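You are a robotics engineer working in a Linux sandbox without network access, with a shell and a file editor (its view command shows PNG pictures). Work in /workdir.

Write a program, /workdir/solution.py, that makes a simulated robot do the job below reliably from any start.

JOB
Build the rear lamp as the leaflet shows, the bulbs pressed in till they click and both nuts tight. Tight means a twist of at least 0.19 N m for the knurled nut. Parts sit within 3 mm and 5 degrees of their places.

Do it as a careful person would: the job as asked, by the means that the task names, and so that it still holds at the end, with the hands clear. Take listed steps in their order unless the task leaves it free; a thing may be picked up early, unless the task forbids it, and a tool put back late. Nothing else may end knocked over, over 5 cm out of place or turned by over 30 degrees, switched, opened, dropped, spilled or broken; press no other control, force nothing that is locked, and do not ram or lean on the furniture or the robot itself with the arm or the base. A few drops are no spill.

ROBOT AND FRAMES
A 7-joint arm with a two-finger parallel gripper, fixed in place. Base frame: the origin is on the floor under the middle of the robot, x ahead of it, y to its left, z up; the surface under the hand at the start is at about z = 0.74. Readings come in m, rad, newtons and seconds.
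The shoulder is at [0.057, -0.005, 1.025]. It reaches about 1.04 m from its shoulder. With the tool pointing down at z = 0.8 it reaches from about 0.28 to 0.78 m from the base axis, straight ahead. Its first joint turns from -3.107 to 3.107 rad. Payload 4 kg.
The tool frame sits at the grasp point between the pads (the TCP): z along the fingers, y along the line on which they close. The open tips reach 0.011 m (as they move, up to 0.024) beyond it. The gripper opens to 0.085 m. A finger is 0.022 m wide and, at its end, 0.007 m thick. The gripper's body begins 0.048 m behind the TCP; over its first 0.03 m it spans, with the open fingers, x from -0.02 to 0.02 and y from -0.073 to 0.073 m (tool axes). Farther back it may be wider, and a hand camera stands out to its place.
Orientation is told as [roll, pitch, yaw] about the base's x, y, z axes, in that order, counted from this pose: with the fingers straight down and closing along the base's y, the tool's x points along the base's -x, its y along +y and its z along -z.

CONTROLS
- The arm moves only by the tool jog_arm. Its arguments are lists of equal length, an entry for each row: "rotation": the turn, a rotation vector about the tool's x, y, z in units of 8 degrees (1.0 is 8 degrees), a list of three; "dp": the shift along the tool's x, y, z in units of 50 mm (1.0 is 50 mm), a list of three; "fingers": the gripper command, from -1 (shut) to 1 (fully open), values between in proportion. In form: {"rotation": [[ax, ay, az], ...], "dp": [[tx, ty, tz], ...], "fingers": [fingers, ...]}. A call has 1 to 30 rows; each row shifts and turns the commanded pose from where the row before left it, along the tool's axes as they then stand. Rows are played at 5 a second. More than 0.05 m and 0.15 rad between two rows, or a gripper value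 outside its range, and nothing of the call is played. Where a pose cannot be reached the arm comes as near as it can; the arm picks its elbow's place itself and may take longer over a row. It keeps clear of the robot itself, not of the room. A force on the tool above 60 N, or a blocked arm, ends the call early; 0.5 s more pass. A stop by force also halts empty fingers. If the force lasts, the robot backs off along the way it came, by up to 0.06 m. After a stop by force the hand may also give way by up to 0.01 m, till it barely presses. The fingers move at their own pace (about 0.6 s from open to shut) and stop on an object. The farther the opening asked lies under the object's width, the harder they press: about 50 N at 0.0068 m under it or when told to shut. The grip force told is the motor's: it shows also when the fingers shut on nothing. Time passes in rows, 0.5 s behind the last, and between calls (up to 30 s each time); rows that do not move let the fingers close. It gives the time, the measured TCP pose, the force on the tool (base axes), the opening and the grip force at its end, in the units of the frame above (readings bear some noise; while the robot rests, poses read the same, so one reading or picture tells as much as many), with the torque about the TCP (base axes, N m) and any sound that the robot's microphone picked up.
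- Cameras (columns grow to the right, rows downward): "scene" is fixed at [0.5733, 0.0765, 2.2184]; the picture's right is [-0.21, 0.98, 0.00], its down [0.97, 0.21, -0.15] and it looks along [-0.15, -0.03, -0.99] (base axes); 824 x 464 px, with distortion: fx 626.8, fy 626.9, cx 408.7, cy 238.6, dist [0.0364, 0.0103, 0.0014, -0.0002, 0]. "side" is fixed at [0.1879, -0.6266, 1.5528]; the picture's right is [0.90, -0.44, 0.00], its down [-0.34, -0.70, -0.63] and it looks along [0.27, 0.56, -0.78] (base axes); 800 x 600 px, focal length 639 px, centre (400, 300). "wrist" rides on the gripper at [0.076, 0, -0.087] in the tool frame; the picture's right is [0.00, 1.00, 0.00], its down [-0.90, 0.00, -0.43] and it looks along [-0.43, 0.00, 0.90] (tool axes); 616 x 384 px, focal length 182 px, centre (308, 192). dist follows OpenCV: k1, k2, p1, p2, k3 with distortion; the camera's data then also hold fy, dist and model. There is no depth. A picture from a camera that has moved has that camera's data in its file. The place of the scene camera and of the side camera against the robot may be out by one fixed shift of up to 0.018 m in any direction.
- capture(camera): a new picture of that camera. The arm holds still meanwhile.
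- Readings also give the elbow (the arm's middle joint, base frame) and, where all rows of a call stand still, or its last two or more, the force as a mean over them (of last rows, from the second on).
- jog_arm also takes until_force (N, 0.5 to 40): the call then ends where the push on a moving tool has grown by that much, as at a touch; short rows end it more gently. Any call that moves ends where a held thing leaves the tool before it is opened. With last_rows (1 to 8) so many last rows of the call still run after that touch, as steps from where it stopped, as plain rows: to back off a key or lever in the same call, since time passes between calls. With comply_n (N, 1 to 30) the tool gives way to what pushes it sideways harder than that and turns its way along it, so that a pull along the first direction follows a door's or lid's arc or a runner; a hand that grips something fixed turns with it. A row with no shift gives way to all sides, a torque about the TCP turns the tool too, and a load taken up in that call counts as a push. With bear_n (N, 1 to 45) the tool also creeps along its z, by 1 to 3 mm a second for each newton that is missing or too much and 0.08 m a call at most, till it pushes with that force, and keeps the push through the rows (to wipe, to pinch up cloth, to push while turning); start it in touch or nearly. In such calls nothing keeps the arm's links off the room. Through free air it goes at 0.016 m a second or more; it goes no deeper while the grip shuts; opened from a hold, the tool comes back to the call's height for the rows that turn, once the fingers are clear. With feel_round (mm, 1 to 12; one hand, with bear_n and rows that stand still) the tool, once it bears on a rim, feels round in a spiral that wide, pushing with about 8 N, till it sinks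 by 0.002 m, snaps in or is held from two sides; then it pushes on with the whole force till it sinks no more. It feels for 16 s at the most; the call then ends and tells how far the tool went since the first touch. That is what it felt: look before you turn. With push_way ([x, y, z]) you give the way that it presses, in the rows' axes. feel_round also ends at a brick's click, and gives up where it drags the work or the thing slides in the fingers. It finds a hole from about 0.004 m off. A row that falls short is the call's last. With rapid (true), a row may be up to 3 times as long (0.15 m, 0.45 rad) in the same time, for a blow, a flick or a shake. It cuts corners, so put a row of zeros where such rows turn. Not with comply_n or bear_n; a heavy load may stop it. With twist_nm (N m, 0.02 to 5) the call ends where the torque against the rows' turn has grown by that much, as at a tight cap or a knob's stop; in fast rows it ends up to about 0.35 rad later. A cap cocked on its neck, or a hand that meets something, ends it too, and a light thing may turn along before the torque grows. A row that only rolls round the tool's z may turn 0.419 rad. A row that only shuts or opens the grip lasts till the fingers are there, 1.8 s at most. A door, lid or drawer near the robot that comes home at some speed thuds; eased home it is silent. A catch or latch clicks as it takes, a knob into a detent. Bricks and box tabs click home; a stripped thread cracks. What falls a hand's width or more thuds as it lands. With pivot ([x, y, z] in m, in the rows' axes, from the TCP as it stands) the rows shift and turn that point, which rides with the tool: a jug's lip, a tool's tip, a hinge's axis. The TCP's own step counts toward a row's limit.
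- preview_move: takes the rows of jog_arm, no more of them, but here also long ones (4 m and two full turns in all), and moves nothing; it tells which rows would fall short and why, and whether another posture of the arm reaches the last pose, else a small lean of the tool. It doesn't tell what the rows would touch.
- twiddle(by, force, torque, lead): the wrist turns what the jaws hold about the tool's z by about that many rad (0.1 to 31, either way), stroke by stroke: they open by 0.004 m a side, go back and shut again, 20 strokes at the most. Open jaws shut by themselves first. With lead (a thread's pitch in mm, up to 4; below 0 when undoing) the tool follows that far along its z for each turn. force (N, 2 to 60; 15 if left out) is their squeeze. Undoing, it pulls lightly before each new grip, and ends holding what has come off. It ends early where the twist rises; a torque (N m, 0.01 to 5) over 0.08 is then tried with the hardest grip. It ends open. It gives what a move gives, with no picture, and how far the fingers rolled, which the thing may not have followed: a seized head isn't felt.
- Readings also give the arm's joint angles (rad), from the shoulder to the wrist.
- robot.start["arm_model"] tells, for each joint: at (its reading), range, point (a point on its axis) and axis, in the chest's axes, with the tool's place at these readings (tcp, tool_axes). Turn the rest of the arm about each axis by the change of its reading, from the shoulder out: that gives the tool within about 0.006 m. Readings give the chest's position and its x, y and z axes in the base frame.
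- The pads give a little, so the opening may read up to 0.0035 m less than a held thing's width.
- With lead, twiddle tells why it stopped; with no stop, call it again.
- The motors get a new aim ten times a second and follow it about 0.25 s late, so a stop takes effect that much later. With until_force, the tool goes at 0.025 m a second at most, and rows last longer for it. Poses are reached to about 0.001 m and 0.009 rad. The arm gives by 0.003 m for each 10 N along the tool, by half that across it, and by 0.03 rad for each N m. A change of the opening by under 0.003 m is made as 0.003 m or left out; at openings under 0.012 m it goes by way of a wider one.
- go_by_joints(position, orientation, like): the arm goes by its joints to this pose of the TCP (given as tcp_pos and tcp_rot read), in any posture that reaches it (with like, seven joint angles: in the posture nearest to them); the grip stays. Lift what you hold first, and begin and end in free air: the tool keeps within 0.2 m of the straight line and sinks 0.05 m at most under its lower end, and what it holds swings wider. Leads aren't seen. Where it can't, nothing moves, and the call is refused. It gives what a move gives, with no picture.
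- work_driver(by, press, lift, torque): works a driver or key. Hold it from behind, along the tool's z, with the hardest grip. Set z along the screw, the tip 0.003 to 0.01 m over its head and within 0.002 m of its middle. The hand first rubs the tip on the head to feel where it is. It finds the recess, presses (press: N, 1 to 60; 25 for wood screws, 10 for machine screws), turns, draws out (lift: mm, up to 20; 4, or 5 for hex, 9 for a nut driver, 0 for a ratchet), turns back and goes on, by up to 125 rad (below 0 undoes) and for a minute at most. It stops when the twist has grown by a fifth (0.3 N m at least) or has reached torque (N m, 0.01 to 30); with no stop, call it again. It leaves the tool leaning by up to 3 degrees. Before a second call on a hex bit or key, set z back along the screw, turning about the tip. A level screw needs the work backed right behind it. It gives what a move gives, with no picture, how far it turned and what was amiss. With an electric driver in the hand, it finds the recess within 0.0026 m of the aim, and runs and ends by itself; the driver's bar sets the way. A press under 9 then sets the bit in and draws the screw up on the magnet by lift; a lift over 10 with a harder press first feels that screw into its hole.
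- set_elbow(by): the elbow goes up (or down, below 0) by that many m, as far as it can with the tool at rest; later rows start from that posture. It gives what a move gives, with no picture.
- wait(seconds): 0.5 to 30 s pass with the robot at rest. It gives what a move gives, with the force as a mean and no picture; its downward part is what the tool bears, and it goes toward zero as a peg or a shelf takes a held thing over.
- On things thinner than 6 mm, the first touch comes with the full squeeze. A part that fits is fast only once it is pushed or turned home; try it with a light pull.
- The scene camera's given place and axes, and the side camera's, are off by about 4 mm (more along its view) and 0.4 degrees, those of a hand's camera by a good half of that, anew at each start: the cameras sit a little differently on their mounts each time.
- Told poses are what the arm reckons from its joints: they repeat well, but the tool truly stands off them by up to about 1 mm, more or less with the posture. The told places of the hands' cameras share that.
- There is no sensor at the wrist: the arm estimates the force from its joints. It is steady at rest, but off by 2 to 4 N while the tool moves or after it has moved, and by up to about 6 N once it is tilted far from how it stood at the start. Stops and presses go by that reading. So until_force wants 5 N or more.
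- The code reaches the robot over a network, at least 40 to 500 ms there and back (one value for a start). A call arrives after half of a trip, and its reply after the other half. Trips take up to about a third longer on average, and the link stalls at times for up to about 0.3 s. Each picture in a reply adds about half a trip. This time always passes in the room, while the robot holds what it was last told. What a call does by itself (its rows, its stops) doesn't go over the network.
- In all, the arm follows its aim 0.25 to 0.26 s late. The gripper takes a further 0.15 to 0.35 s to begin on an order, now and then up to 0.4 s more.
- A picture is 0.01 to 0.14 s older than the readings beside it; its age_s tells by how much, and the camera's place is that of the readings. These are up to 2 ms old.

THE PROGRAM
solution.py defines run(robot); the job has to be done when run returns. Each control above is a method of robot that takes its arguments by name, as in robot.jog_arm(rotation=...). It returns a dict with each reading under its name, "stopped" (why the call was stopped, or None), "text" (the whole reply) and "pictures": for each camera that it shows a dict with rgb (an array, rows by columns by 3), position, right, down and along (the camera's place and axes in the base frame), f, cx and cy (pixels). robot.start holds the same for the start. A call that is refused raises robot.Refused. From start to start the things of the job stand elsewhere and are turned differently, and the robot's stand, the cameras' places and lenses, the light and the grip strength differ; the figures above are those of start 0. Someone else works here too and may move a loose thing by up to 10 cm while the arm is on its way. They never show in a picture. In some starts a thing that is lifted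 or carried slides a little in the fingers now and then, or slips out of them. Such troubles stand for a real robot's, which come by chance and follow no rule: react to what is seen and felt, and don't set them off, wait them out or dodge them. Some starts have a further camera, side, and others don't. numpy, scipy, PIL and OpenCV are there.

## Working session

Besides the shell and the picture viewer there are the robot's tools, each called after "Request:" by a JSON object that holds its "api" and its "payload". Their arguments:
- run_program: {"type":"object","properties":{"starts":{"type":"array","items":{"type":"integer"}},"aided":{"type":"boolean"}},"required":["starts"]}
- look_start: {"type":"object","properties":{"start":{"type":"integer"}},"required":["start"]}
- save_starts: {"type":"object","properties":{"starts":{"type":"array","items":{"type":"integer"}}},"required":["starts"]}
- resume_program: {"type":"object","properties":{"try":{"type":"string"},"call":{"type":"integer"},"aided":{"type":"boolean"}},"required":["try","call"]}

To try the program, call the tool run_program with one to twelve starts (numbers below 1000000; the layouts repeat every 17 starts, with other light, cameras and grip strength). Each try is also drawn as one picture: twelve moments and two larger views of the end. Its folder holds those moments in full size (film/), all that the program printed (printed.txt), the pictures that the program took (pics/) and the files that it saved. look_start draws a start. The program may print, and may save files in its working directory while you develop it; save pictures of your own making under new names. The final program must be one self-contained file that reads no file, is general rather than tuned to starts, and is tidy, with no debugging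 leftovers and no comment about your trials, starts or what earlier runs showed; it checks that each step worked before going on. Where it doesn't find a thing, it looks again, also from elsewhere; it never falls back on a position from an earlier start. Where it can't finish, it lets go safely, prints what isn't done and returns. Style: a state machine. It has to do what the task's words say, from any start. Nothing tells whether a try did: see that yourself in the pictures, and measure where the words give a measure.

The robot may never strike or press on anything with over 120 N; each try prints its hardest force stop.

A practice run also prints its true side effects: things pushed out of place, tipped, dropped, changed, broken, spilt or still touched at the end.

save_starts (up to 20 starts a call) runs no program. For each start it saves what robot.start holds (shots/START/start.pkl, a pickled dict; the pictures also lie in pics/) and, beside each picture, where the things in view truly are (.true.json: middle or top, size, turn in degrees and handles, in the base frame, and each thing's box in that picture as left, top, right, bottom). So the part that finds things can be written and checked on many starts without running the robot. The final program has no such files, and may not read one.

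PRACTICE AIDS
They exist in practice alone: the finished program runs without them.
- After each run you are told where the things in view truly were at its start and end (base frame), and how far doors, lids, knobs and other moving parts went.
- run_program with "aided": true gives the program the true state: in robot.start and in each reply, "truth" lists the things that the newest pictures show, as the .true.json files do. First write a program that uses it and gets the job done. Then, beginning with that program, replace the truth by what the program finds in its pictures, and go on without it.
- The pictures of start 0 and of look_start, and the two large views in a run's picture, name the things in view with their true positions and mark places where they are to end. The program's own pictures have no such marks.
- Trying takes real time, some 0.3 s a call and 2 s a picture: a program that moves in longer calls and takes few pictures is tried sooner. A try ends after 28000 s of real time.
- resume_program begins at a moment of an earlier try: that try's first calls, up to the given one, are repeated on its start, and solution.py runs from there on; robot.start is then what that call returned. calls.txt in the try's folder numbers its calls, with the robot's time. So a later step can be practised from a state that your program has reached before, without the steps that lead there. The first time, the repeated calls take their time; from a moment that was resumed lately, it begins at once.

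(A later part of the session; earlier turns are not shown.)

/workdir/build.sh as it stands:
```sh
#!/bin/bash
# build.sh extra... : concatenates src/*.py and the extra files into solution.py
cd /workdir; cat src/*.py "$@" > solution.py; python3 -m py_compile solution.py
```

Request:
{"api": "run_program", "payload": {"starts": [1001,1002,1003,1004,1005,1006,1007,1008,1009,1010,1011,1012], "aided": true}}

```text
start 1001: the program ran to its end; ended at 1431 s after 611 calls; force stops 0; side effects: none; picture: runs/037_start1001/film.png
truly, at the start (base frame, m): lamp gasket middle [0.202, 0.588, 0.756], turned 37.0 degrees; lamp reflector middle [0.148, 0.672, 0.762], turned 45.0 degrees; amber lens middle [0.471, 0.514, 0.756], turned -70.0 degrees; red lens middle [0.379, 0.284, 0.756], turned 131.0 degrees; white lens middle [0.791, 0.167, 0.756], turned 75.0 degrees; lamp bezel middle [0.09, 0.746, 0.757], turned 43.0 degrees; lamp bulb middle [0.59, 0.292, 0.749], turned -101.0 degrees; lamp bulb middle [0.542, 0.488, 0.749], turned 142.0 degrees; lamp bulb middle [0.707, 0.339, 0.749], turned 85.0 degrees; knurled nut middle [0.341, 0.387, 0.748], turned -169.0 degrees; knurled nut middle [0.438, 0.119, 0.748], turned -98.0 degrees
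truly, at the end (base frame, m): lamp gasket middle [0.381, 0.453, 0.774], turned 135.0 degrees; lamp reflector middle [0.381, 0.453, 0.784], turned 135.0 degrees; amber lens middle [0.337, 0.497, 0.802], turned -115.0 degrees; red lens middle [0.381, 0.453, 0.802], turned 176.0 degrees; white lens middle [0.425, 0.41, 0.802], turned -149.0 degrees; lamp bezel middle [0.381, 0.453, 0.792], turned 135.0 degrees; knurled nut middle [0.47, 0.364, 0.803], turned -131.0 degrees; knurled nut middle [0.293, 0.541, 0.803], turned 95.0 degrees
slid@2; unseen@3; slid@4; slid@7; slid@8; the lamp is built@11/611

start 1002: the program ran to its end; ended at 1671 s after 646 calls; force stops 0; side effects: none; picture: runs/037_start1002/film.png
truly, at the start (base frame, m): lamp gasket middle [0.315, 0.581, 0.756], turned 47.0 degrees; lamp reflector middle [0.254, 0.636, 0.762], turned 45.0 degrees; amber lens middle [0.401, 0.302, 0.756], turned 5.0 degrees; red lens middle [0.681, 0.398, 0.756], turned 44.0 degrees; white lens middle [0.621, 0.49, 0.756], turned 131.0 degrees; lamp bezel middle [0.165, 0.697, 0.757], turned 46.0 degrees; lamp bulb middle [0.488, 0.185, 0.749], turned -116.0 degrees; lamp bulb middle [0.767, 0.062, 0.749], turned -102.0 degrees; lamp bulb middle [0.738, 0.241, 0.749], turned -17.0 degrees; knurled nut middle [0.658, 0.105, 0.748], turned -104.0 degrees; knurled nut middle [0.319, 0.348, 0.748], turned 119.0 degrees
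truly, at the end (base frame, m): lamp gasket middle [0.489, 0.417, 0.774], turned 135.0 degrees; lamp reflector middle [0.488, 0.419, 0.784], turned -45.0 degrees; amber lens middle [0.444, 0.462, 0.802], turned 144.0 degrees; red lens middle [0.488, 0.418, 0.802], turned -32.0 degrees; white lens middle [0.532, 0.375, 0.802], turned 56.0 degrees; lamp bezel middle [0.489, 0.418, 0.792], turned -45.0 degrees; knurled nut middle [0.576, 0.329, 0.803], turned -102.0 degrees; knurled nut middle [0.399, 0.506, 0.803], turned 14.0 degrees
slid@1; the lamp is built@11/646

start 1003: the program ran to its end; ended at 1502 s after 685 calls; force stops 0; side effects: none; picture: runs/037_start1003/film.png
truly, at the start (base frame, m): lamp gasket middle [0.5, 0.255, 0.756], turned -2.0 degrees; lamp reflector middle [0.499, 0.361, 0.762], turned 9.0 degrees; amber lens middle [0.347, -0.193, 0.756], turned 124.0 degrees; red lens middle [0.375, -0.397, 0.756], turned 115.0 degrees; white lens middle [0.578, -0.36, 0.756], turned -82.0 degrees; lamp bezel middle [0.503, 0.481, 0.757], turned 1.0 degrees; lamp bulb middle [0.613, 0.122, 0.749], turned -168.0 degrees; lamp bulb middle [0.313, -0.045, 0.749], turned 82.0 degrees; lamp bulb middle [0.412, -0.112, 0.749], turned 144.0 degrees; knurled nut middle [0.616, -0.14, 0.748], turned -62.0 degrees; knurled nut middle [0.594, -0.25, 0.748], turned -117.0 degrees; leaflet middle [0.822, -0.022, 0.873], turned -76.0 degrees
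truly, at the end (base frame, m): lamp gasket middle [0.491, 0.049, 0.774], turned -90.0 degrees; lamp reflector middle [0.489, 0.049, 0.784], turned 90.0 degrees; amber lens middle [0.49, 0.111, 0.802], turned -86.0 degrees; red lens middle [0.49, 0.049, 0.802], turned -160.0 degrees; white lens middle [0.49, -0.013, 0.802], turned -171.0 degrees; lamp bezel middle [0.491, 0.049, 0.792], turned -90.0 degrees; knurled nut middle [0.49, -0.075, 0.803], turned -59.0 degrees; knurled nut middle [0.49, 0.175, 0.803], turned -5.0 degrees
slid@3; slid@4; slid@6; slid@8; slid@8; the lamp is built@11/685

start 1004: the program ran to its end; ended at 1340 s after 665 calls; force stops 0; side effects: none; picture: runs/037_start1004/film.png
truly, at the start (base frame, m): lamp gasket middle [0.283, 0.537, 0.756], turned 45.0 degrees; lamp reflector middle [0.262, 0.614, 0.762], turned -131.0 degrees; amber lens middle [0.572, 0.486, 0.756], turned 129.0 degrees; red lens middle [0.813, 0.231, 0.756], turned 56.0 degrees; white lens middle [0.504, 0.535, 0.756], turned -2.0 degrees; lamp bezel middle [0.133, 0.673, 0.757], turned 43.0 degrees; lamp bulb middle [0.554, 0.177, 0.749], turned 78.0 degrees; lamp bulb middle [0.655, 0.343, 0.749], turned 10.0 degrees; lamp bulb middle [0.838, 0.391, 0.749], turned -71.0 degrees; knurled nut middle [0.637, 0.266, 0.748], turned -32.0 degrees; knurled nut middle [0.41, 0.252, 0.748], turned -33.0 degrees
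truly, at the end (base frame, m): lamp gasket middle [0.452, 0.383, 0.774], turned 135.0 degrees; lamp reflector middle [0.453, 0.383, 0.784], turned -45.0 degrees; amber lens middle [0.409, 0.426, 0.802], turned -97.0 degrees; red lens middle [0.453, 0.382, 0.802], turned 11.0 degrees; white lens middle [0.497, 0.339, 0.802], turned -47.0 degrees; lamp bezel middle [0.453, 0.383, 0.792], turned -45.0 degrees; knurled nut middle [0.364, 0.47, 0.803], turned 44.0 degrees; knurled nut middle [0.541, 0.294, 0.803], turned -109.0 degrees
slid@1; slid@3; slid@4; slid@7; slid@8; the lamp is built@11/665

start 1005: the program ran to its end; ended at 1547 s after 655 calls; force stops 0; side effects: none; picture: runs/037_start1005/film.png
truly, at the start (base frame, m): lamp gasket middle [0.311, 0.617, 0.756], turned 47.0 degrees; lamp reflector middle [0.219, 0.672, 0.762], turned 45.0 degrees; amber lens middle [0.755, 0.345, 0.756], turned -59.0 degrees; red lens middle [0.629, 0.49, 0.756], turned -91.0 degrees; white lens middle [0.322, 0.418, 0.756], turned 150.0 degrees; lamp bezel middle [0.144, 0.74, 0.757], turned 36.0 degrees; lamp bulb middle [0.46, 0.209, 0.749], turned 90.0 degrees; lamp bulb middle [0.577, 0.212, 0.749], turned 168.0 degrees; lamp bulb middle [0.435, 0.333, 0.749], turned -132.0 degrees; knurled nut middle [0.561, 0.136, 0.748], turned 143.0 degrees; knurled nut middle [0.635, 0.154, 0.748], turned 165.0 degrees
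truly, at the end (base frame, m): lamp gasket middle [0.451, 0.453, 0.774], turned 135.0 degrees; lamp reflector middle [0.452, 0.454, 0.784], turned 135.0 degrees; amber lens middle [0.408, 0.498, 0.802], turned 78.0 degrees; red lens middle [0.453, 0.454, 0.802], turned 12.0 degrees; white lens middle [0.496, 0.41, 0.802], turned -78.0 degrees; lamp bezel middle [0.453, 0.453, 0.792], turned 135.0 degrees; knurled nut middle [0.541, 0.364, 0.803], turned -122.0 degrees; knurled nut middle [0.364, 0.541, 0.803], turned -120.0 degrees
slid@0; slid@0; !the bulb is no longer where it was@3/201; slid@3; slid@4; slid@6; the lamp is built@11/655

start 1006: the program ran to its end; ended at 1660 s after 680 calls; force stops 0; side effects: none; picture: runs/037_start1006/film.png
truly, at the start (base frame, m): lamp gasket middle [0.256, 0.565, 0.756], turned 38.0 degrees; lamp reflector middle [0.184, 0.636, 0.762], turned 45.0 degrees; amber lens middle [0.454, 0.555, 0.756], turned -44.0 degrees; red lens middle [0.587, 0.309, 0.756], turned -80.0 degrees; white lens middle [0.689, 0.39, 0.756], turned 139.0 degrees; lamp bezel middle [0.117, 0.685, 0.757], turned 46.0 degrees; lamp bulb middle [0.434, 0.262, 0.749], turned -131.0 degrees; lamp bulb middle [0.491, 0.499, 0.749], turned -130.0 degrees; lamp bulb middle [0.431, 0.171, 0.749], turned 175.0 degrees; knurled nut middle [0.539, 0.152, 0.748], turned 81.0 degrees; knurled nut middle [0.52, 0.203, 0.748], turned -32.0 degrees
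truly, at the end (base frame, m): lamp gasket middle [0.416, 0.418, 0.774], turned 135.0 degrees; lamp reflector middle [0.417, 0.417, 0.784], turned -45.0 degrees; amber lens middle [0.373, 0.461, 0.802], turned -73.0 degrees; red lens middle [0.417, 0.418, 0.802], turned 126.0 degrees; white lens middle [0.461, 0.374, 0.802], turned 74.0 degrees; lamp bezel middle [0.417, 0.419, 0.792], turned 135.0 degrees; knurled nut middle [0.329, 0.506, 0.803], turned 11.0 degrees; knurled nut middle [0.505, 0.329, 0.803], turned 29.0 degrees
slid@4; slid@5; slid@6; slid@7; slid@8; slid@8; the lamp is built@11/680

start 1007: the program ran to its end; ended at 1160 s after 549 calls; force stops 0; side effects: none; picture: runs/037_start1007/film.png
truly, at the start (base frame, m): lamp gasket middle [0.243, 0.484, 0.756], turned 52.0 degrees; lamp reflector middle [0.035, 0.672, 0.748], turned 44.0 degrees; amber lens middle [0.621, -0.02, 0.756], turned -141.0 degrees; red lens middle [0.845, 0.223, 0.756], turned 174.0 degrees; white lens middle [0.384, 0.138, 0.756], turned -79.0 degrees; lamp bezel middle [0.164, 0.552, 0.757], turned 42.0 degrees; lamp bulb middle [0.733, 0.17, 0.749], turned 155.0 degrees; lamp bulb middle [0.605, 0.279, 0.749], turned 147.0 degrees; lamp bulb middle [0.579, 0.452, 0.749], turned 111.0 degrees; knurled nut middle [0.291, 0.326, 0.748], turned 143.0 degrees; knurled nut middle [0.494, -0.027, 0.748], turned -165.0 degrees
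truly, at the end (base frame, m): lamp gasket middle [0.416, 0.347, 0.774], turned -45.0 degrees; lamp reflector middle [0.417, 0.347, 0.784], turned 135.0 degrees; amber lens middle [0.373, 0.39, 0.802], turned 108.0 degrees; red lens middle [0.417, 0.346, 0.802], turned 96.0 degrees; white lens middle [0.461, 0.303, 0.802], turned -124.0 degrees; lamp bezel middle [0.418, 0.346, 0.792], turned -45.0 degrees; knurled nut middle [0.505, 0.258, 0.803], turned 130.0 degrees; knurled nut middle [0.329, 0.435, 0.803], turned -60.0 degrees
slid@0; slid@2; slid@3; slid@4; unseen@7; the lamp is built@11/549

start 1008: the program ran to its end; ended at 1504 s after 624 calls; force stops 0; side effects: none; picture: runs/037_start1008/film.png
truly, at the start (base frame, m): lamp gasket middle [0.234, 0.634, 0.756], turned 42.0 degrees; lamp reflector middle [0.184, 0.707, 0.762], turned 45.0 degrees; amber lens middle [0.435, 0.261, 0.756], turned -30.0 degrees; red lens middle [0.823, 0.328, 0.756], turned -78.0 degrees; white lens middle [0.441, 0.604, 0.756], turned -10.0 degrees; lamp bezel middle [0.105, 0.808, 0.756], turned 50.0 degrees; lamp bulb middle [0.496, 0.293, 0.749], turned 8.0 degrees; lamp bulb middle [0.631, 0.449, 0.749], turned -133.0 degrees; lamp bulb middle [0.581, 0.188, 0.749], turned -15.0 degrees; knurled nut middle [0.535, 0.525, 0.748], turned -27.0 degrees; knurled nut middle [0.685, 0.284, 0.748], turned -33.0 degrees
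truly, at the end (base frame, m): lamp gasket middle [0.417, 0.488, 0.774], turned 135.0 degrees; lamp reflector middle [0.416, 0.488, 0.784], turned 135.0 degrees; amber lens middle [0.372, 0.532, 0.802], turned 103.0 degrees; red lens middle [0.417, 0.488, 0.802], turned 27.0 degrees; white lens middle [0.46, 0.445, 0.802], turned 95.0 degrees; lamp bezel middle [0.417, 0.489, 0.792], turned 135.0 degrees; knurled nut middle [0.329, 0.576, 0.803], turned -121.0 degrees; knurled nut middle [0.505, 0.4, 0.803], turned -1.0 degrees
!the nut is no longer where it was@10/509; the lamp is built@11/624

start 1009: the program ran to its end; ended at 1587 s after 720 calls; force stops 0; side effects: none; picture: runs/037_start1009/film.png
truly, at the start (base frame, m): lamp gasket middle [0.294, 0.543, 0.756], turned 46.0 degrees; lamp reflector middle [0.219, 0.601, 0.762], turned 45.0 degrees; amber lens middle [0.622, 0.4, 0.756], turned 106.0 degrees; red lens middle [0.821, 0.366, 0.756], turned 4.0 degrees; white lens middle [0.52, 0.473, 0.756], turned 8.0 degrees; lamp bezel middle [0.178, 0.704, 0.755], turned 47.0 degrees; lamp bulb middle [0.67, 0.197, 0.749], turned -107.0 degrees; lamp bulb middle [0.617, 0.03, 0.749], turned -139.0 degrees; lamp bulb middle [0.327, 0.252, 0.749], turned 113.0 degrees; knurled nut middle [0.304, 0.348, 0.748], turned -96.0 degrees; knurled nut middle [0.578, 0.099, 0.748], turned 87.0 degrees
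truly, at the end (base frame, m): lamp gasket middle [0.452, 0.383, 0.774], turned -45.0 degrees; lamp reflector middle [0.452, 0.383, 0.784], turned -45.0 degrees; amber lens middle [0.408, 0.427, 0.802], turned -126.0 degrees; red lens middle [0.452, 0.384, 0.802], turned -69.0 degrees; white lens middle [0.496, 0.34, 0.802], turned -35.0 degrees; lamp bezel middle [0.452, 0.383, 0.792], turned -45.0 degrees; knurled nut middle [0.541, 0.294, 0.803], turned 6.0 degrees; knurled nut middle [0.364, 0.47, 0.803], turned -118.0 degrees
slid@4; the lamp is built@11/720

start 1010: the program ran to its end; ended at 1373 s after 632 calls; force stops 0; side effects: none; picture: runs/037_start1010/film.png
truly, at the start (base frame, m): lamp gasket middle [0.199, 0.599, 0.756], turned 46.0 degrees; lamp reflector middle [0.148, 0.672, 0.762], turned 45.0 degrees; amber lens middle [0.497, 0.505, 0.756], turned 78.0 degrees; red lens middle [0.493, 0.157, 0.756], turned -4.0 degrees; white lens middle [0.683, 0.289, 0.756], turned 79.0 degrees; lamp bezel middle [0.078, 0.723, 0.757], turned 47.0 degrees; lamp bulb middle [0.713, 0.153, 0.749], turned -100.0 degrees; lamp bulb middle [0.571, 0.124, 0.749], turned -19.0 degrees; lamp bulb middle [0.256, 0.342, 0.749], turned -37.0 degrees; knurled nut middle [0.541, 0.426, 0.748], turned 103.0 degrees; knurled nut middle [0.468, 0.251, 0.748], turned 81.0 degrees
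truly, at the end (base frame, m): lamp gasket middle [0.382, 0.452, 0.774], turned -45.0 degrees; lamp reflector middle [0.382, 0.453, 0.784], turned 135.0 degrees; amber lens middle [0.338, 0.496, 0.802], turned 34.0 degrees; red lens middle [0.383, 0.452, 0.802], turned 71.0 degrees; white lens middle [0.426, 0.409, 0.802], turned -30.0 degrees; lamp bezel middle [0.383, 0.452, 0.792], turned 135.0 degrees; knurled nut middle [0.47, 0.364, 0.803], turned 53.0 degrees; knurled nut middle [0.293, 0.541, 0.803], turned -150.0 degrees
slid@2; slid@4; the lamp is built@11/632

start 1011: the program ran to its end; ended at 1764 s after 651 calls; force stops 0; side effects: ws lens red on the floor; picture: runs/037_start1011/film.png
truly, at the start (base frame, m): lamp gasket middle [0.512, 0.571, 0.756], turned 2.0 degrees; lamp reflector middle [0.53, 0.67, 0.762], turned 0.0 degrees; amber lens middle [0.602, 0.016, 0.756], turned -5.0 degrees; red lens middle [0.672, 0.299, 0.756], turned -134.0 degrees; white lens middle [0.446, 0.157, 0.756], turned 82.0 degrees; lamp bezel middle [0.52, 0.801, 0.755], turned 1.0 degrees; lamp bulb middle [0.762, -0.073, 0.749], turned 29.0 degrees; lamp bulb middle [0.617, -0.167, 0.749], turned 94.0 degrees; lamp bulb middle [0.446, 0.325, 0.749], turned -15.0 degrees; knurled nut middle [0.399, 0.424, 0.748], turned 30.0 degrees; knurled nut middle [0.66, 0.069, 0.748], turned -87.0 degrees
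truly, at the end (base frame, m): lamp gasket middle [0.54, 0.349, 0.774], turned 90.0 degrees; lamp reflector middle [0.54, 0.35, 0.784], turned 90.0 degrees; amber lens middle [0.717, 0.598, 0.756], turned 5.0 degrees; red lens middle [-0.603, 0.36, 0.025], turned -135.0 degrees; white lens middle [0.54, 0.287, 0.802], turned 80.0 degrees; lamp bezel middle [0.541, 0.35, 0.792], turned 90.0 degrees; lamp bulb middle [0.54, 0.35, 0.791], turned 160.0 degrees; lamp bulb middle [0.54, 0.412, 0.791], turned 176.0 degrees; knurled nut middle [0.54, 0.475, 0.804], turned -19.0 degrees; knurled nut middle [0.54, 0.225, 0.803], turned 137.0 degrees
slid@0; slid@1; slid@3; !the bulb is no longer where it was@4/216; slid@4; slid@7; !the bezel is no longer where it was@8/432; the lamp is built@11/651

start 1012: the program ran to its end; ended at 1441 s after 583 calls; force stops 0; side effects: none; picture: runs/037_start1012/film.png
truly, at the start (base frame, m): lamp gasket middle [0.565, 0.164, 0.755], turned -13.0 degrees; lamp reflector middle [0.48, 0.27, 0.762], turned 0.0 degrees; amber lens middle [0.556, -0.438, 0.756], turned 45.0 degrees; red lens middle [0.573, -0.256, 0.756], turned 145.0 degrees; white lens middle [0.406, -0.466, 0.756], turned 104.0 degrees; lamp bezel middle [0.498, 0.367, 0.757], turned 8.0 degrees; lamp bulb middle [0.353, -0.174, 0.749], turned -24.0 degrees; lamp bulb middle [0.6, -0.104, 0.749], turned -2.0 degrees; lamp bulb middle [0.4, -0.151, 0.749], turned -3.0 degrees; knurled nut middle [0.393, -0.226, 0.748], turned -42.0 degrees; knurled nut middle [0.36, -0.305, 0.748], turned 138.0 degrees
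truly, at the end (base frame, m): lamp gasket middle [0.451, -0.042, 0.775], turned -109.0 degrees; lamp reflector middle [0.48, 0.27, 0.762], turned 0.0 degrees; amber lens middle [0.556, -0.438, 0.756], turned 45.0 degrees; red lens middle [0.573, -0.256, 0.756], turned 145.0 degrees; white lens middle [0.406, -0.466, 0.756], turned 104.0 degrees; lamp bezel middle [0.498, 0.367, 0.757], turned 8.0 degrees; lamp bulb middle [0.353, -0.174, 0.749], turned -24.0 degrees; lamp bulb middle [0.6, -0.104, 0.749], turned -2.0 degrees; knurled nut middle [0.393, -0.226, 0.748], turned -42.0 degrees; knurled nut middle [0.36, -0.305, 0.748], turned 138.0 degrees
 the gasket@0/106; !no way to take the gasket@0/113; !no way to take the gasket@0/120; !no way to take the gasket@0/127; !no way to take the gasket@0/134; !the gasket is not in sight@0/255; !no way to take the gasket@0/262; !no way to take the gasket@0/269; !no way to take the gasket@0/276; !no way to take the gasket@0/283; !no way to take the gasket@0/290; !the gasket is not in sight@0/413; !no way to take the gasket@0/420; !no way to take the gasket@0/427; !no way to take the gasket@0/434; !no way to take the gasket@0/441; !no way to take the gasket@0/448; !the gasket is not in sight@0/573; !no way to take the gasket@0/580; not done: fit the gasket, fit the reflector, fit the bulb, f@0/583
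```

```bash
cd /workdir; ls; wc -l src/*.py; ls runs/037_start1011 runs/037_start1012; cat lg.sh; cat resume.py
```

```text
__pycache__
build.sh
dev.py
drops.py
drops2.py
ed.py
exp
hooks.py
lg.sh
lib.py
mont.py
pics
resume.py
runs
shots
shots.py
solution.py
src
start0
stats.py
t1.py
t10.py
t11.py
t12.py
t13.py
t14.py
t15.py
t16.py
t17.py
t18.py
t19.py
t2.py
t20.py
t21.py
t22.py
t23.py
t24.py
t25.py
t26.py
t27.py
t28.py
t29.py
t3.py
t30.py
t31.py
t32.py
t33.py
t34.py
t35.py
t36.py
t37.py
t38.py
t39.py
t4.py
t40.py
t41.py
t42.py
t43.py
t44.py
t45.py
t46.py
t47.py
t48.py
t49.py
t5.py
t50.py
t51.py
t52.py
t53.py
t54.py
t55.py
t56.py
t57.py
t58.py
t59.py
t6.py
t60.py
t61.py
t62.py
t63.py
t64.py
t65.py
t66.py
t7.py
t8.py
t9.py
v
   11 src/00_head.py
  105 src/10_geometry.py
  260 src/20_arm.py
  204 src/30_view.py
  101 src/35_stencil.py
  432 src/40_parts.py
  223 src/50_bench.py
  150 src/55_hand.py
  511 src/60_job.py
 1997 total
runs/037_start1011:
calls.txt
film
film.png
log.txt
pics
printed.txt
shots.pkl
snaps.pkl
solution.py

runs/037_start1012:
calls.txt
film
film.png
log.txt
pics
printed.txt
shots.pkl
snaps.pkl
solution.py
#!/bin/bash
# lg.sh RUN START STEP
awk -v s="step $3 " '/^\[/{f=index($0,s)>0} f' runs/$(printf %03d $1)_start$2/log.txt | grep -v "^      fit" | cut -c1-${4:-210}
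"""resume.py RUN.START CALL [extra files]: builds solution.py to go on from that snapshot"""
import sys, pickle, glob, zlib, base64, subprocess
run, start = sys.argv[1].split('.'); call = int(sys.argv[2])
d = glob.glob(f'/workdir/runs/{int(run):03d}_start{start}')[0]
first, snaps = pickle.load(open(d + '/snaps.pkl', 'rb'))
open('/workdir/v/snap.py', 'w').write('\nSNAPSHOT = %r\n' % base64.b64encode(zlib.compress(pickle.dumps((first, call, snaps[call])))).decode())
subprocess.run(['/workdir/build.sh', 'hooks.py', 'v/snap.py', *sys.argv[3:]]); print(d, snaps[call][0])
```

```bash
cd /workdir; cat src/00_head.py src/10_geometry.py src/20_arm.py
```

```text
"""Builds the rear lamp: gasket, reflector, bulbs, lenses, bezel, nuts."""
import copy
import functools
import itertools
import math
import re

import cv2
import numpy as np
from scipy.spatial.transform import Rotation

# ---------------------------------------------------------------- geometry

UP = np.array([0.0, 0.0, 1.0])
TOOL_DOWN = np.diag([-1.0, 1.0, -1.0])


def vec(*values):
    return np.array(values, float)


def norm(v):
    return float(np.linalg.norm(v))


def unit(v):
    return np.asarray(v, float) / max(norm(v), 1e-12)


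def flat(v):
    return vec(v[0], v[1], 0.0)


def heading(angle):
    return vec(math.cos(angle), math.sin(angle), 0.0)


def bearing(v):
    return math.atan2(v[1], v[0])


def wrap(angle):
    return (angle + math.pi) % (2 * math.pi) - math.pi


def turn(rotvec):
    """Rotation matrix of a rotation vector."""
    return cv2.Rodrigues(np.asarray(rotvec, float).reshape(3, 1))[0]


def turn_of(matrix):
    """Rotation vector of a rotation matrix."""
    return Rotation.from_matrix(matrix).as_rotvec()


def swing(a, b):
    """The smallest rotation vector that takes direction a to direction b."""
    axis = np.cross(a, b)
    return unit(axis) * math.atan2(norm(axis), float(np.dot(a, b)))


def count_near(place, others, within=0.03):
    return sum(norm(flat(place - other)) < within for other in others)


def box_corners(xs, ys, zs):
    return np.array([(x, y, z) for x in xs for y in ys for z in zs], float)


class Pose:
    """A rigid frame: origin p, axes in the columns of R."""

    def __init__(self, p=(0.0, 0.0, 0.0), R=None):
        self.p = np.array(p, float)
        self.R = np.eye(3) if R is None else np.array(R, float)

    def __matmul__(self, other):
        return Pose(self.p + self.R @ other.p, self.R @ other.R)

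    def __call__(self, points):
        return np.asarray(points, float) @ self.R.T + self.p

    def inv(self):
        return Pose(-self.R.T @ self.p, self.R.T)

    def shifted(self, by):
        return Pose(self.p + by, self.R)

    def raised(self, by):
        return self.shifted(UP * by)

    def at_height(self, z):
        return self.raised(z - self.p[2])

    def nudged(self, x):
        """Shifted by x[:3] and turned by x[3:], both in its own axes."""
        return self @ Pose(x[:3], turn(x[3:6]))

    @property
    def yaw(self):
        return bearing(self.R[:, 0])

    @property
    def tilt(self):
        return math.acos(min(1.0, abs(self.R[2, 2])))


def upright(p, yaw=0.0):
    return Pose(p, turn(UP * yaw))


def tool_axes(yaw, pitch=0.0, roll=0.0):
    """Tool axes; a positive pitch points the fingers towards the heading yaw, with the camera below."""
    return turn(UP * yaw) @ turn([roll, 0, 0]) @ turn([0, -pitch, 0]) @ TOOL_DOWN


# ---------------------------------------------------------------- the arm

OPEN = 0.085
ROW_SHIFT, ROW_TURN, MAX_ROWS = 0.05, math.radians(8), 30


def tip_reach(width):
    """How far the finger tips stand beyond the TCP at this opening."""
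    return math.sqrt(0.0571 ** 2 - (width / 2 - 0.0049) ** 2) - 0.0327


class Trouble(Exception):
    """A step did not work; the state machine decides what to do about it."""


class Slip(Trouble):
    """The carried part has fallen."""


class Kinematics:
    """The arm's joints, from the model that the robot gives."""

    def __init__(self, start):
        model = start["arm_model"]
        chest = Pose(start["chest position"], np.array(start["chest axes"]).T)
        self.at = np.array(model["at"])
        self.low, self.high = np.array(model["range"]).T
        self.points = chest(model["point"])
        self.axes = np.array([unit(chest.R @ a) for a in model["axis"]])
        self.tool = chest @ Pose(model["tcp"], Rotation.from_matrix(np.array(model["tool_axes"]).T).as_matrix())
        self.shoulder = vec(*self.points[0, :2], self.points[1, 2])
        self.upper = norm(self.points[3] - self.points[1])
        self.fore = norm(self.points[5] - self.points[3])
        self.hand = norm(self.tool.p - self.points[5])

    def forward(self, q):
        """The tool's pose, and each joint's point and axis."""
        R, p = np.eye(3), np.zeros(3)
        points, axes = np.empty((7, 3)), np.empty((7, 3))
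        for i in range(7):
            points[i], axes[i] = R @ self.points[i] + p, R @ self.axes[i]
            R = R @ turn(self.axes[i] * (q[i] - self.at[i]))
            p = points[i] - R @ self.points[i]
        return Pose(p, R) @ self.tool, points, axes

    def slack(self, pose):
        """How much farther the wrist could stretch at this pose, in m."""
        return self.upper + self.fore - norm(pose.p - self.hand * pose.R[:, 2] - self.shoulder)

    def solve(self, pose, q, keep_elbow_up=False):
        """The joint angles next to q that reach the pose, limits aside; None if there are none."""
        q = np.array(q, float)
        for _ in range(40):
            now, points, axes = self.forward(q)
            error = np.r_[pose.p - now.p, 0.3 * turn_of(pose.R @ now.R.T)]
            if norm(error) < 3e-4:
                return q
            J = np.vstack([np.cross(axes, now.p - points).T, 0.3 * axes.T])
            if keep_elbow_up:
                J[:, 2] = 0
            step = J.T @ np.linalg.solve(J @ J.T + 1e-4 * np.eye(6), error)
            q += step * min(1.0, 0.4 / max(np.abs(step).max(), 1e-9))
        return None

    def posture(self, pose):
        """The elbow-up joint angles for a pose; None if it is out of reach."""
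        wrist = pose.p - self.hand * pose.R[:, 2] - self.shoulder
        a, b, c = self.upper, self.fore, norm(wrist)
        if not 0.25 < c < a + b - 0.002:
            return None
        lift = math.acos(wrist[2] / c) - math.acos((a * a + c * c - b * b) / (2 * a * c))
        bend = math.pi - math.acos((a * a + b * b - c * c) / (2 * a * b))
        q = vec(bearing(wrist), lift, 0, bend, 0, 0, 0)
        straight, _, axes = self.forward(q)
        ahead, side = straight.R[:, 2], axes[5]
        q[5] = norm(swing(ahead, pose.R[:, 2]))
        q[4] = swing(side, unit(np.cross(ahead, pose.R[:, 2]))) @ axes[4]
        bent, _, axes = self.forward(q)
        q[6] = turn_of(pose.R @ bent.R.T) @ axes[6]
        return self.solve(pose, q, keep_elbow_up=True)

    def margin(self, q):
        """The least distance of any joint from its ends, in rad."""
        return -1.0 if q is None else float(np.minimum(q - self.low, self.high - q).min())

    def ease(self, pose):
        """Above 0 where the pose is well within reach and away from a straight wrist; 1 is ample."""
        q = self.posture(pose)
        if q is None:
            return -1.0
        return min(1.0, (self.slack(pose) - 0.008) / 0.04, (self.margin(q) - 0.15) / 0.35, (abs(q[5]) - 0.3) / 0.3)

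    def follow(self, path, q):
        """The least joint margin along a path of poses."""
        least = math.inf
        for pose in path:
            q = self.solve(pose, q)
            if q is None:
                return -1.0
            least = min(least, self.margin(q))
        return least


def line(a, b, shift=0.04, extra_turns=0, least_rows=1):
    """Poses from a to b, a row apart; the lean and the turn about the vertical change evenly."""
    leans = [swing(-UP, pose.R[:, 2]) for pose in (a, b)]
    yaws = [bearing((turn(-lean) @ pose.R @ TOOL_DOWN)[:, 0]) for lean, pose in zip(leans, (a, b))]
    spin = wrap(yaws[1] - yaws[0]) + 2 * math.pi * extra_turns
    rows = max(least_rows, math.ceil(norm(b.p - a.p) / shift), math.ceil((abs(spin) + norm(leans[1] - leans[0])) / 0.12))
    return [Pose(a.p + (b.p - a.p) * t,
                 turn(leans[0] + (leans[1] - leans[0]) * t) @ turn(UP * (yaws[0] + spin * t)) @ TOOL_DOWN)
            for t in np.arange(1, rows + 1) / rows]


def arc(a, b, centre, dip, extra_turns):
    """Poses from a to b that swing round a vertical axis, drawn in towards it by dip on the way."""
    start, end = flat(a.p - centre), flat(b.p - centre)
    sweep = wrap(bearing(end) - bearing(start))
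    length = math.hypot(max(norm(start), norm(end)) * sweep, abs(norm(end) - norm(start)) + math.pi * dip)
    poses = line(a, b, 0.03, extra_turns, math.ceil(length / 0.035))
    for k, pose in enumerate(poses, 1):
        t = k / len(poses)
        radius = norm(start) + (norm(end) - norm(start)) * t
        radius = max(radius - dip * math.sin(math.pi * t), min(radius, 0.42))
        pose.p[:2] = (centre + radius * heading(bearing(start) + sweep * t))[:2]
    return poses


class Arm:
    """Moves the tool to poses in the base frame and keeps the last readings."""

    def __init__(self, robot):
        self.robot = robot
        self.kin = Kinematics(robot.start)
        self.opening = robot.start["width"]
        self.load_width = None
        self.heard = ""
        self.read(robot.start)
        self.aim = self.pose

    def read(self, reply):
        self.reply = reply
        self.pose = Pose(reply["tcp_pos"], Rotation.from_euler("xyz", reply["tcp_rot"]).as_matrix() @ TOOL_DOWN)
        self.joints = np.array(reply["joint angles"])
        self.width = reply["width"]
        self.force = np.array(reply.get("mean force", reply["wrist_force"]))
        self.stopped = reply["stopped"] or ""
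        self.heard += str(reply.get("heard") or "")

    def ask(self, name, **arguments):
        try:
            self.read(getattr(self.robot, name)(**arguments))
        except self.robot.Refused as refusal:
            raise Trouble(f"{name} was refused: {refusal}") from None

    def grips(self, width, wider=0.006):
        """Whether the fingers press on something of about that width; they get a second to do so."""
        def pressing():
            return -0.006 < self.width - width < wider and self.reply["gripper_force"] > 4

        if not pressing():
            stopped = self.stopped
            self.ask("wait", seconds=1.0)
            self.stopped = stopped
        return pressing()

    def call(self, name, **arguments):
        """Runs a control that leaves the aim where the tool ends, and watches the load."""
        self.ask(name, **arguments)
        self.aim = self.pose
        if self.load_width and not self.grips(self.load_width):
            self.load_width = None
            raise Slip("the part left the fingers")

    def jog(self, rows, **options):
        """Plays poses as the rows of one call; returns the number of the row that the tool got to."""
        steps = [a.inv() @ b for a, b in zip([self.aim] + rows, rows)]
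        self.call("jog_arm", rotation=[(turn_of(step.R) / ROW_TURN).tolist() for step in steps],
                  dp=[(step.p / ROW_SHIFT).tolist() for step in steps],
                  fingers=[float(np.clip(2 * self.opening / OPEN - 1, -1, 1))] * len(steps), **options)
        reached = int(np.argmin([self.miss(row) for row in rows])) if self.stopped else len(rows) - 1
        aim = Pose(self.pose.p, rows[reached].R) if self.stopped else rows[reached]
        if norm(turn_of(aim.R.T @ self.pose.R)) < 0.03 and norm(aim.p - self.pose.p) < (0.04 if self.force[2] > 15 else 0.025):
            self.aim = aim
        return reached

    def play(self, path, **options):
        """Plays a path, also on past a jolt of the load in the fingers; False if the robot stopped early."""
        jolts = 0
        while path:
            path = path[self.jog(path[:MAX_ROWS], **options) + 1:]
            if "left the tool" in self.stopped and jolts < 3:
                jolts += 1
                path = line(self.aim, path[0]) + path[1:] if path else path
            elif self.stopped:
                return False
        return True

    def miss(self, goal, lever=0.1):
        """How far the tool is from a goal; turns count by their effect at the lever's length."""
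        return norm(goal.p - self.pose.p) + lever * norm(turn_of(goal.R @ self.pose.R.T))

    def move(self, goal, shift=0.04, **options):
        """A straight move; False if it was stopped."""
        return self.play(line(self.aim, goal, shift), **options)

    def feel(self, height, shift, force=6.0):
        """Goes straight down to a height of the TCP; False if it touched something before."""
        return self.move(self.aim.at_height(height), shift, until_force=force)

    def settle(self, goal, lever=0.03, within=0.0006, tries=4):
        """Takes out what is left between the measured pose and a goal close by."""
        for _ in range(tries):
            if self.miss(goal, lever) < within:
                break
            shift, spin = goal.p - self.pose.p, turn_of(goal.R @ self.pose.R.T)
            path = line(self.aim, Pose(self.aim.p + 0.7 * shift, turn(0.7 * spin) @ self.aim.R))
            self.play(path + path[-1:])
        self.aim = Pose(self.pose.p, self.aim.R)

    def press(self, most):
        """Pushes straight down, a little harder each time, till something clicks; steers out any sideways push."""
        start, unloaded = self.pose, self.force
        for _ in range(24):
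            if self.heard or self.force[2] > most or self.pose.p[2] < start.p[2] - 0.008:
                break
            steer = flat(0.0002 * (self.force - unloaded) + 0.5 * (start.p - self.pose.p))
            if not self.move(self.aim.shifted(steer - 0.002 * UP), 0.0012):
                break
        self.move(start, 0.008)

    def grip(self, opening):
        if opening > self.width:
            self.load_width = None
        if opening != self.opening:
            self.opening = opening
            self.play([self.aim])

    def rest(self):
        self.play([self.aim] * 2)

    def repose(self, goal):
        """Goes by the joints to a pose high above the bench, with the elbow up; in stages if they have far to turn."""
        posture = self.kin.posture(goal)
        if self.kin.margin(posture) <= 0:
            raise Trouble("a pose is out of reach")
        for stage in np.linspace(self.joints, posture, int(abs(posture - self.joints)[:6].max() / 1.3) + 2)[1:]:
            pose = self.kin.forward(stage)[0]
            angles = Rotation.from_matrix(pose.R @ TOOL_DOWN).as_euler("xyz")
            self.call("go_by_joints", position=pose.p.tolist(), orientation=angles.tolist(), like=stage.tolist())

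    def hulls(self):
        """Convex pieces that together hold the whole arm."""
        _, joints, _ = self.kin.forward(self.joints)
        ball = np.array([unit(p) for p in box_corners((-1, 0, 1), (-1, 0, 1), (-1, 0, 1))])
        chain = [(self.kin.shoulder - UP * 0.3, 0.13), (self.kin.shoulder, 0.08), (joints[3], 0.08), (joints[5], 0.07),
                 (self.pose((0.02, 0, -0.15)), 0.085), (self.pose((0, 0, -0.03)), 0.08)]
        return [np.vstack([a + ra * ball, b + rb * ball]) for (a, ra), (b, rb) in zip(chain, chain[1:])]
```

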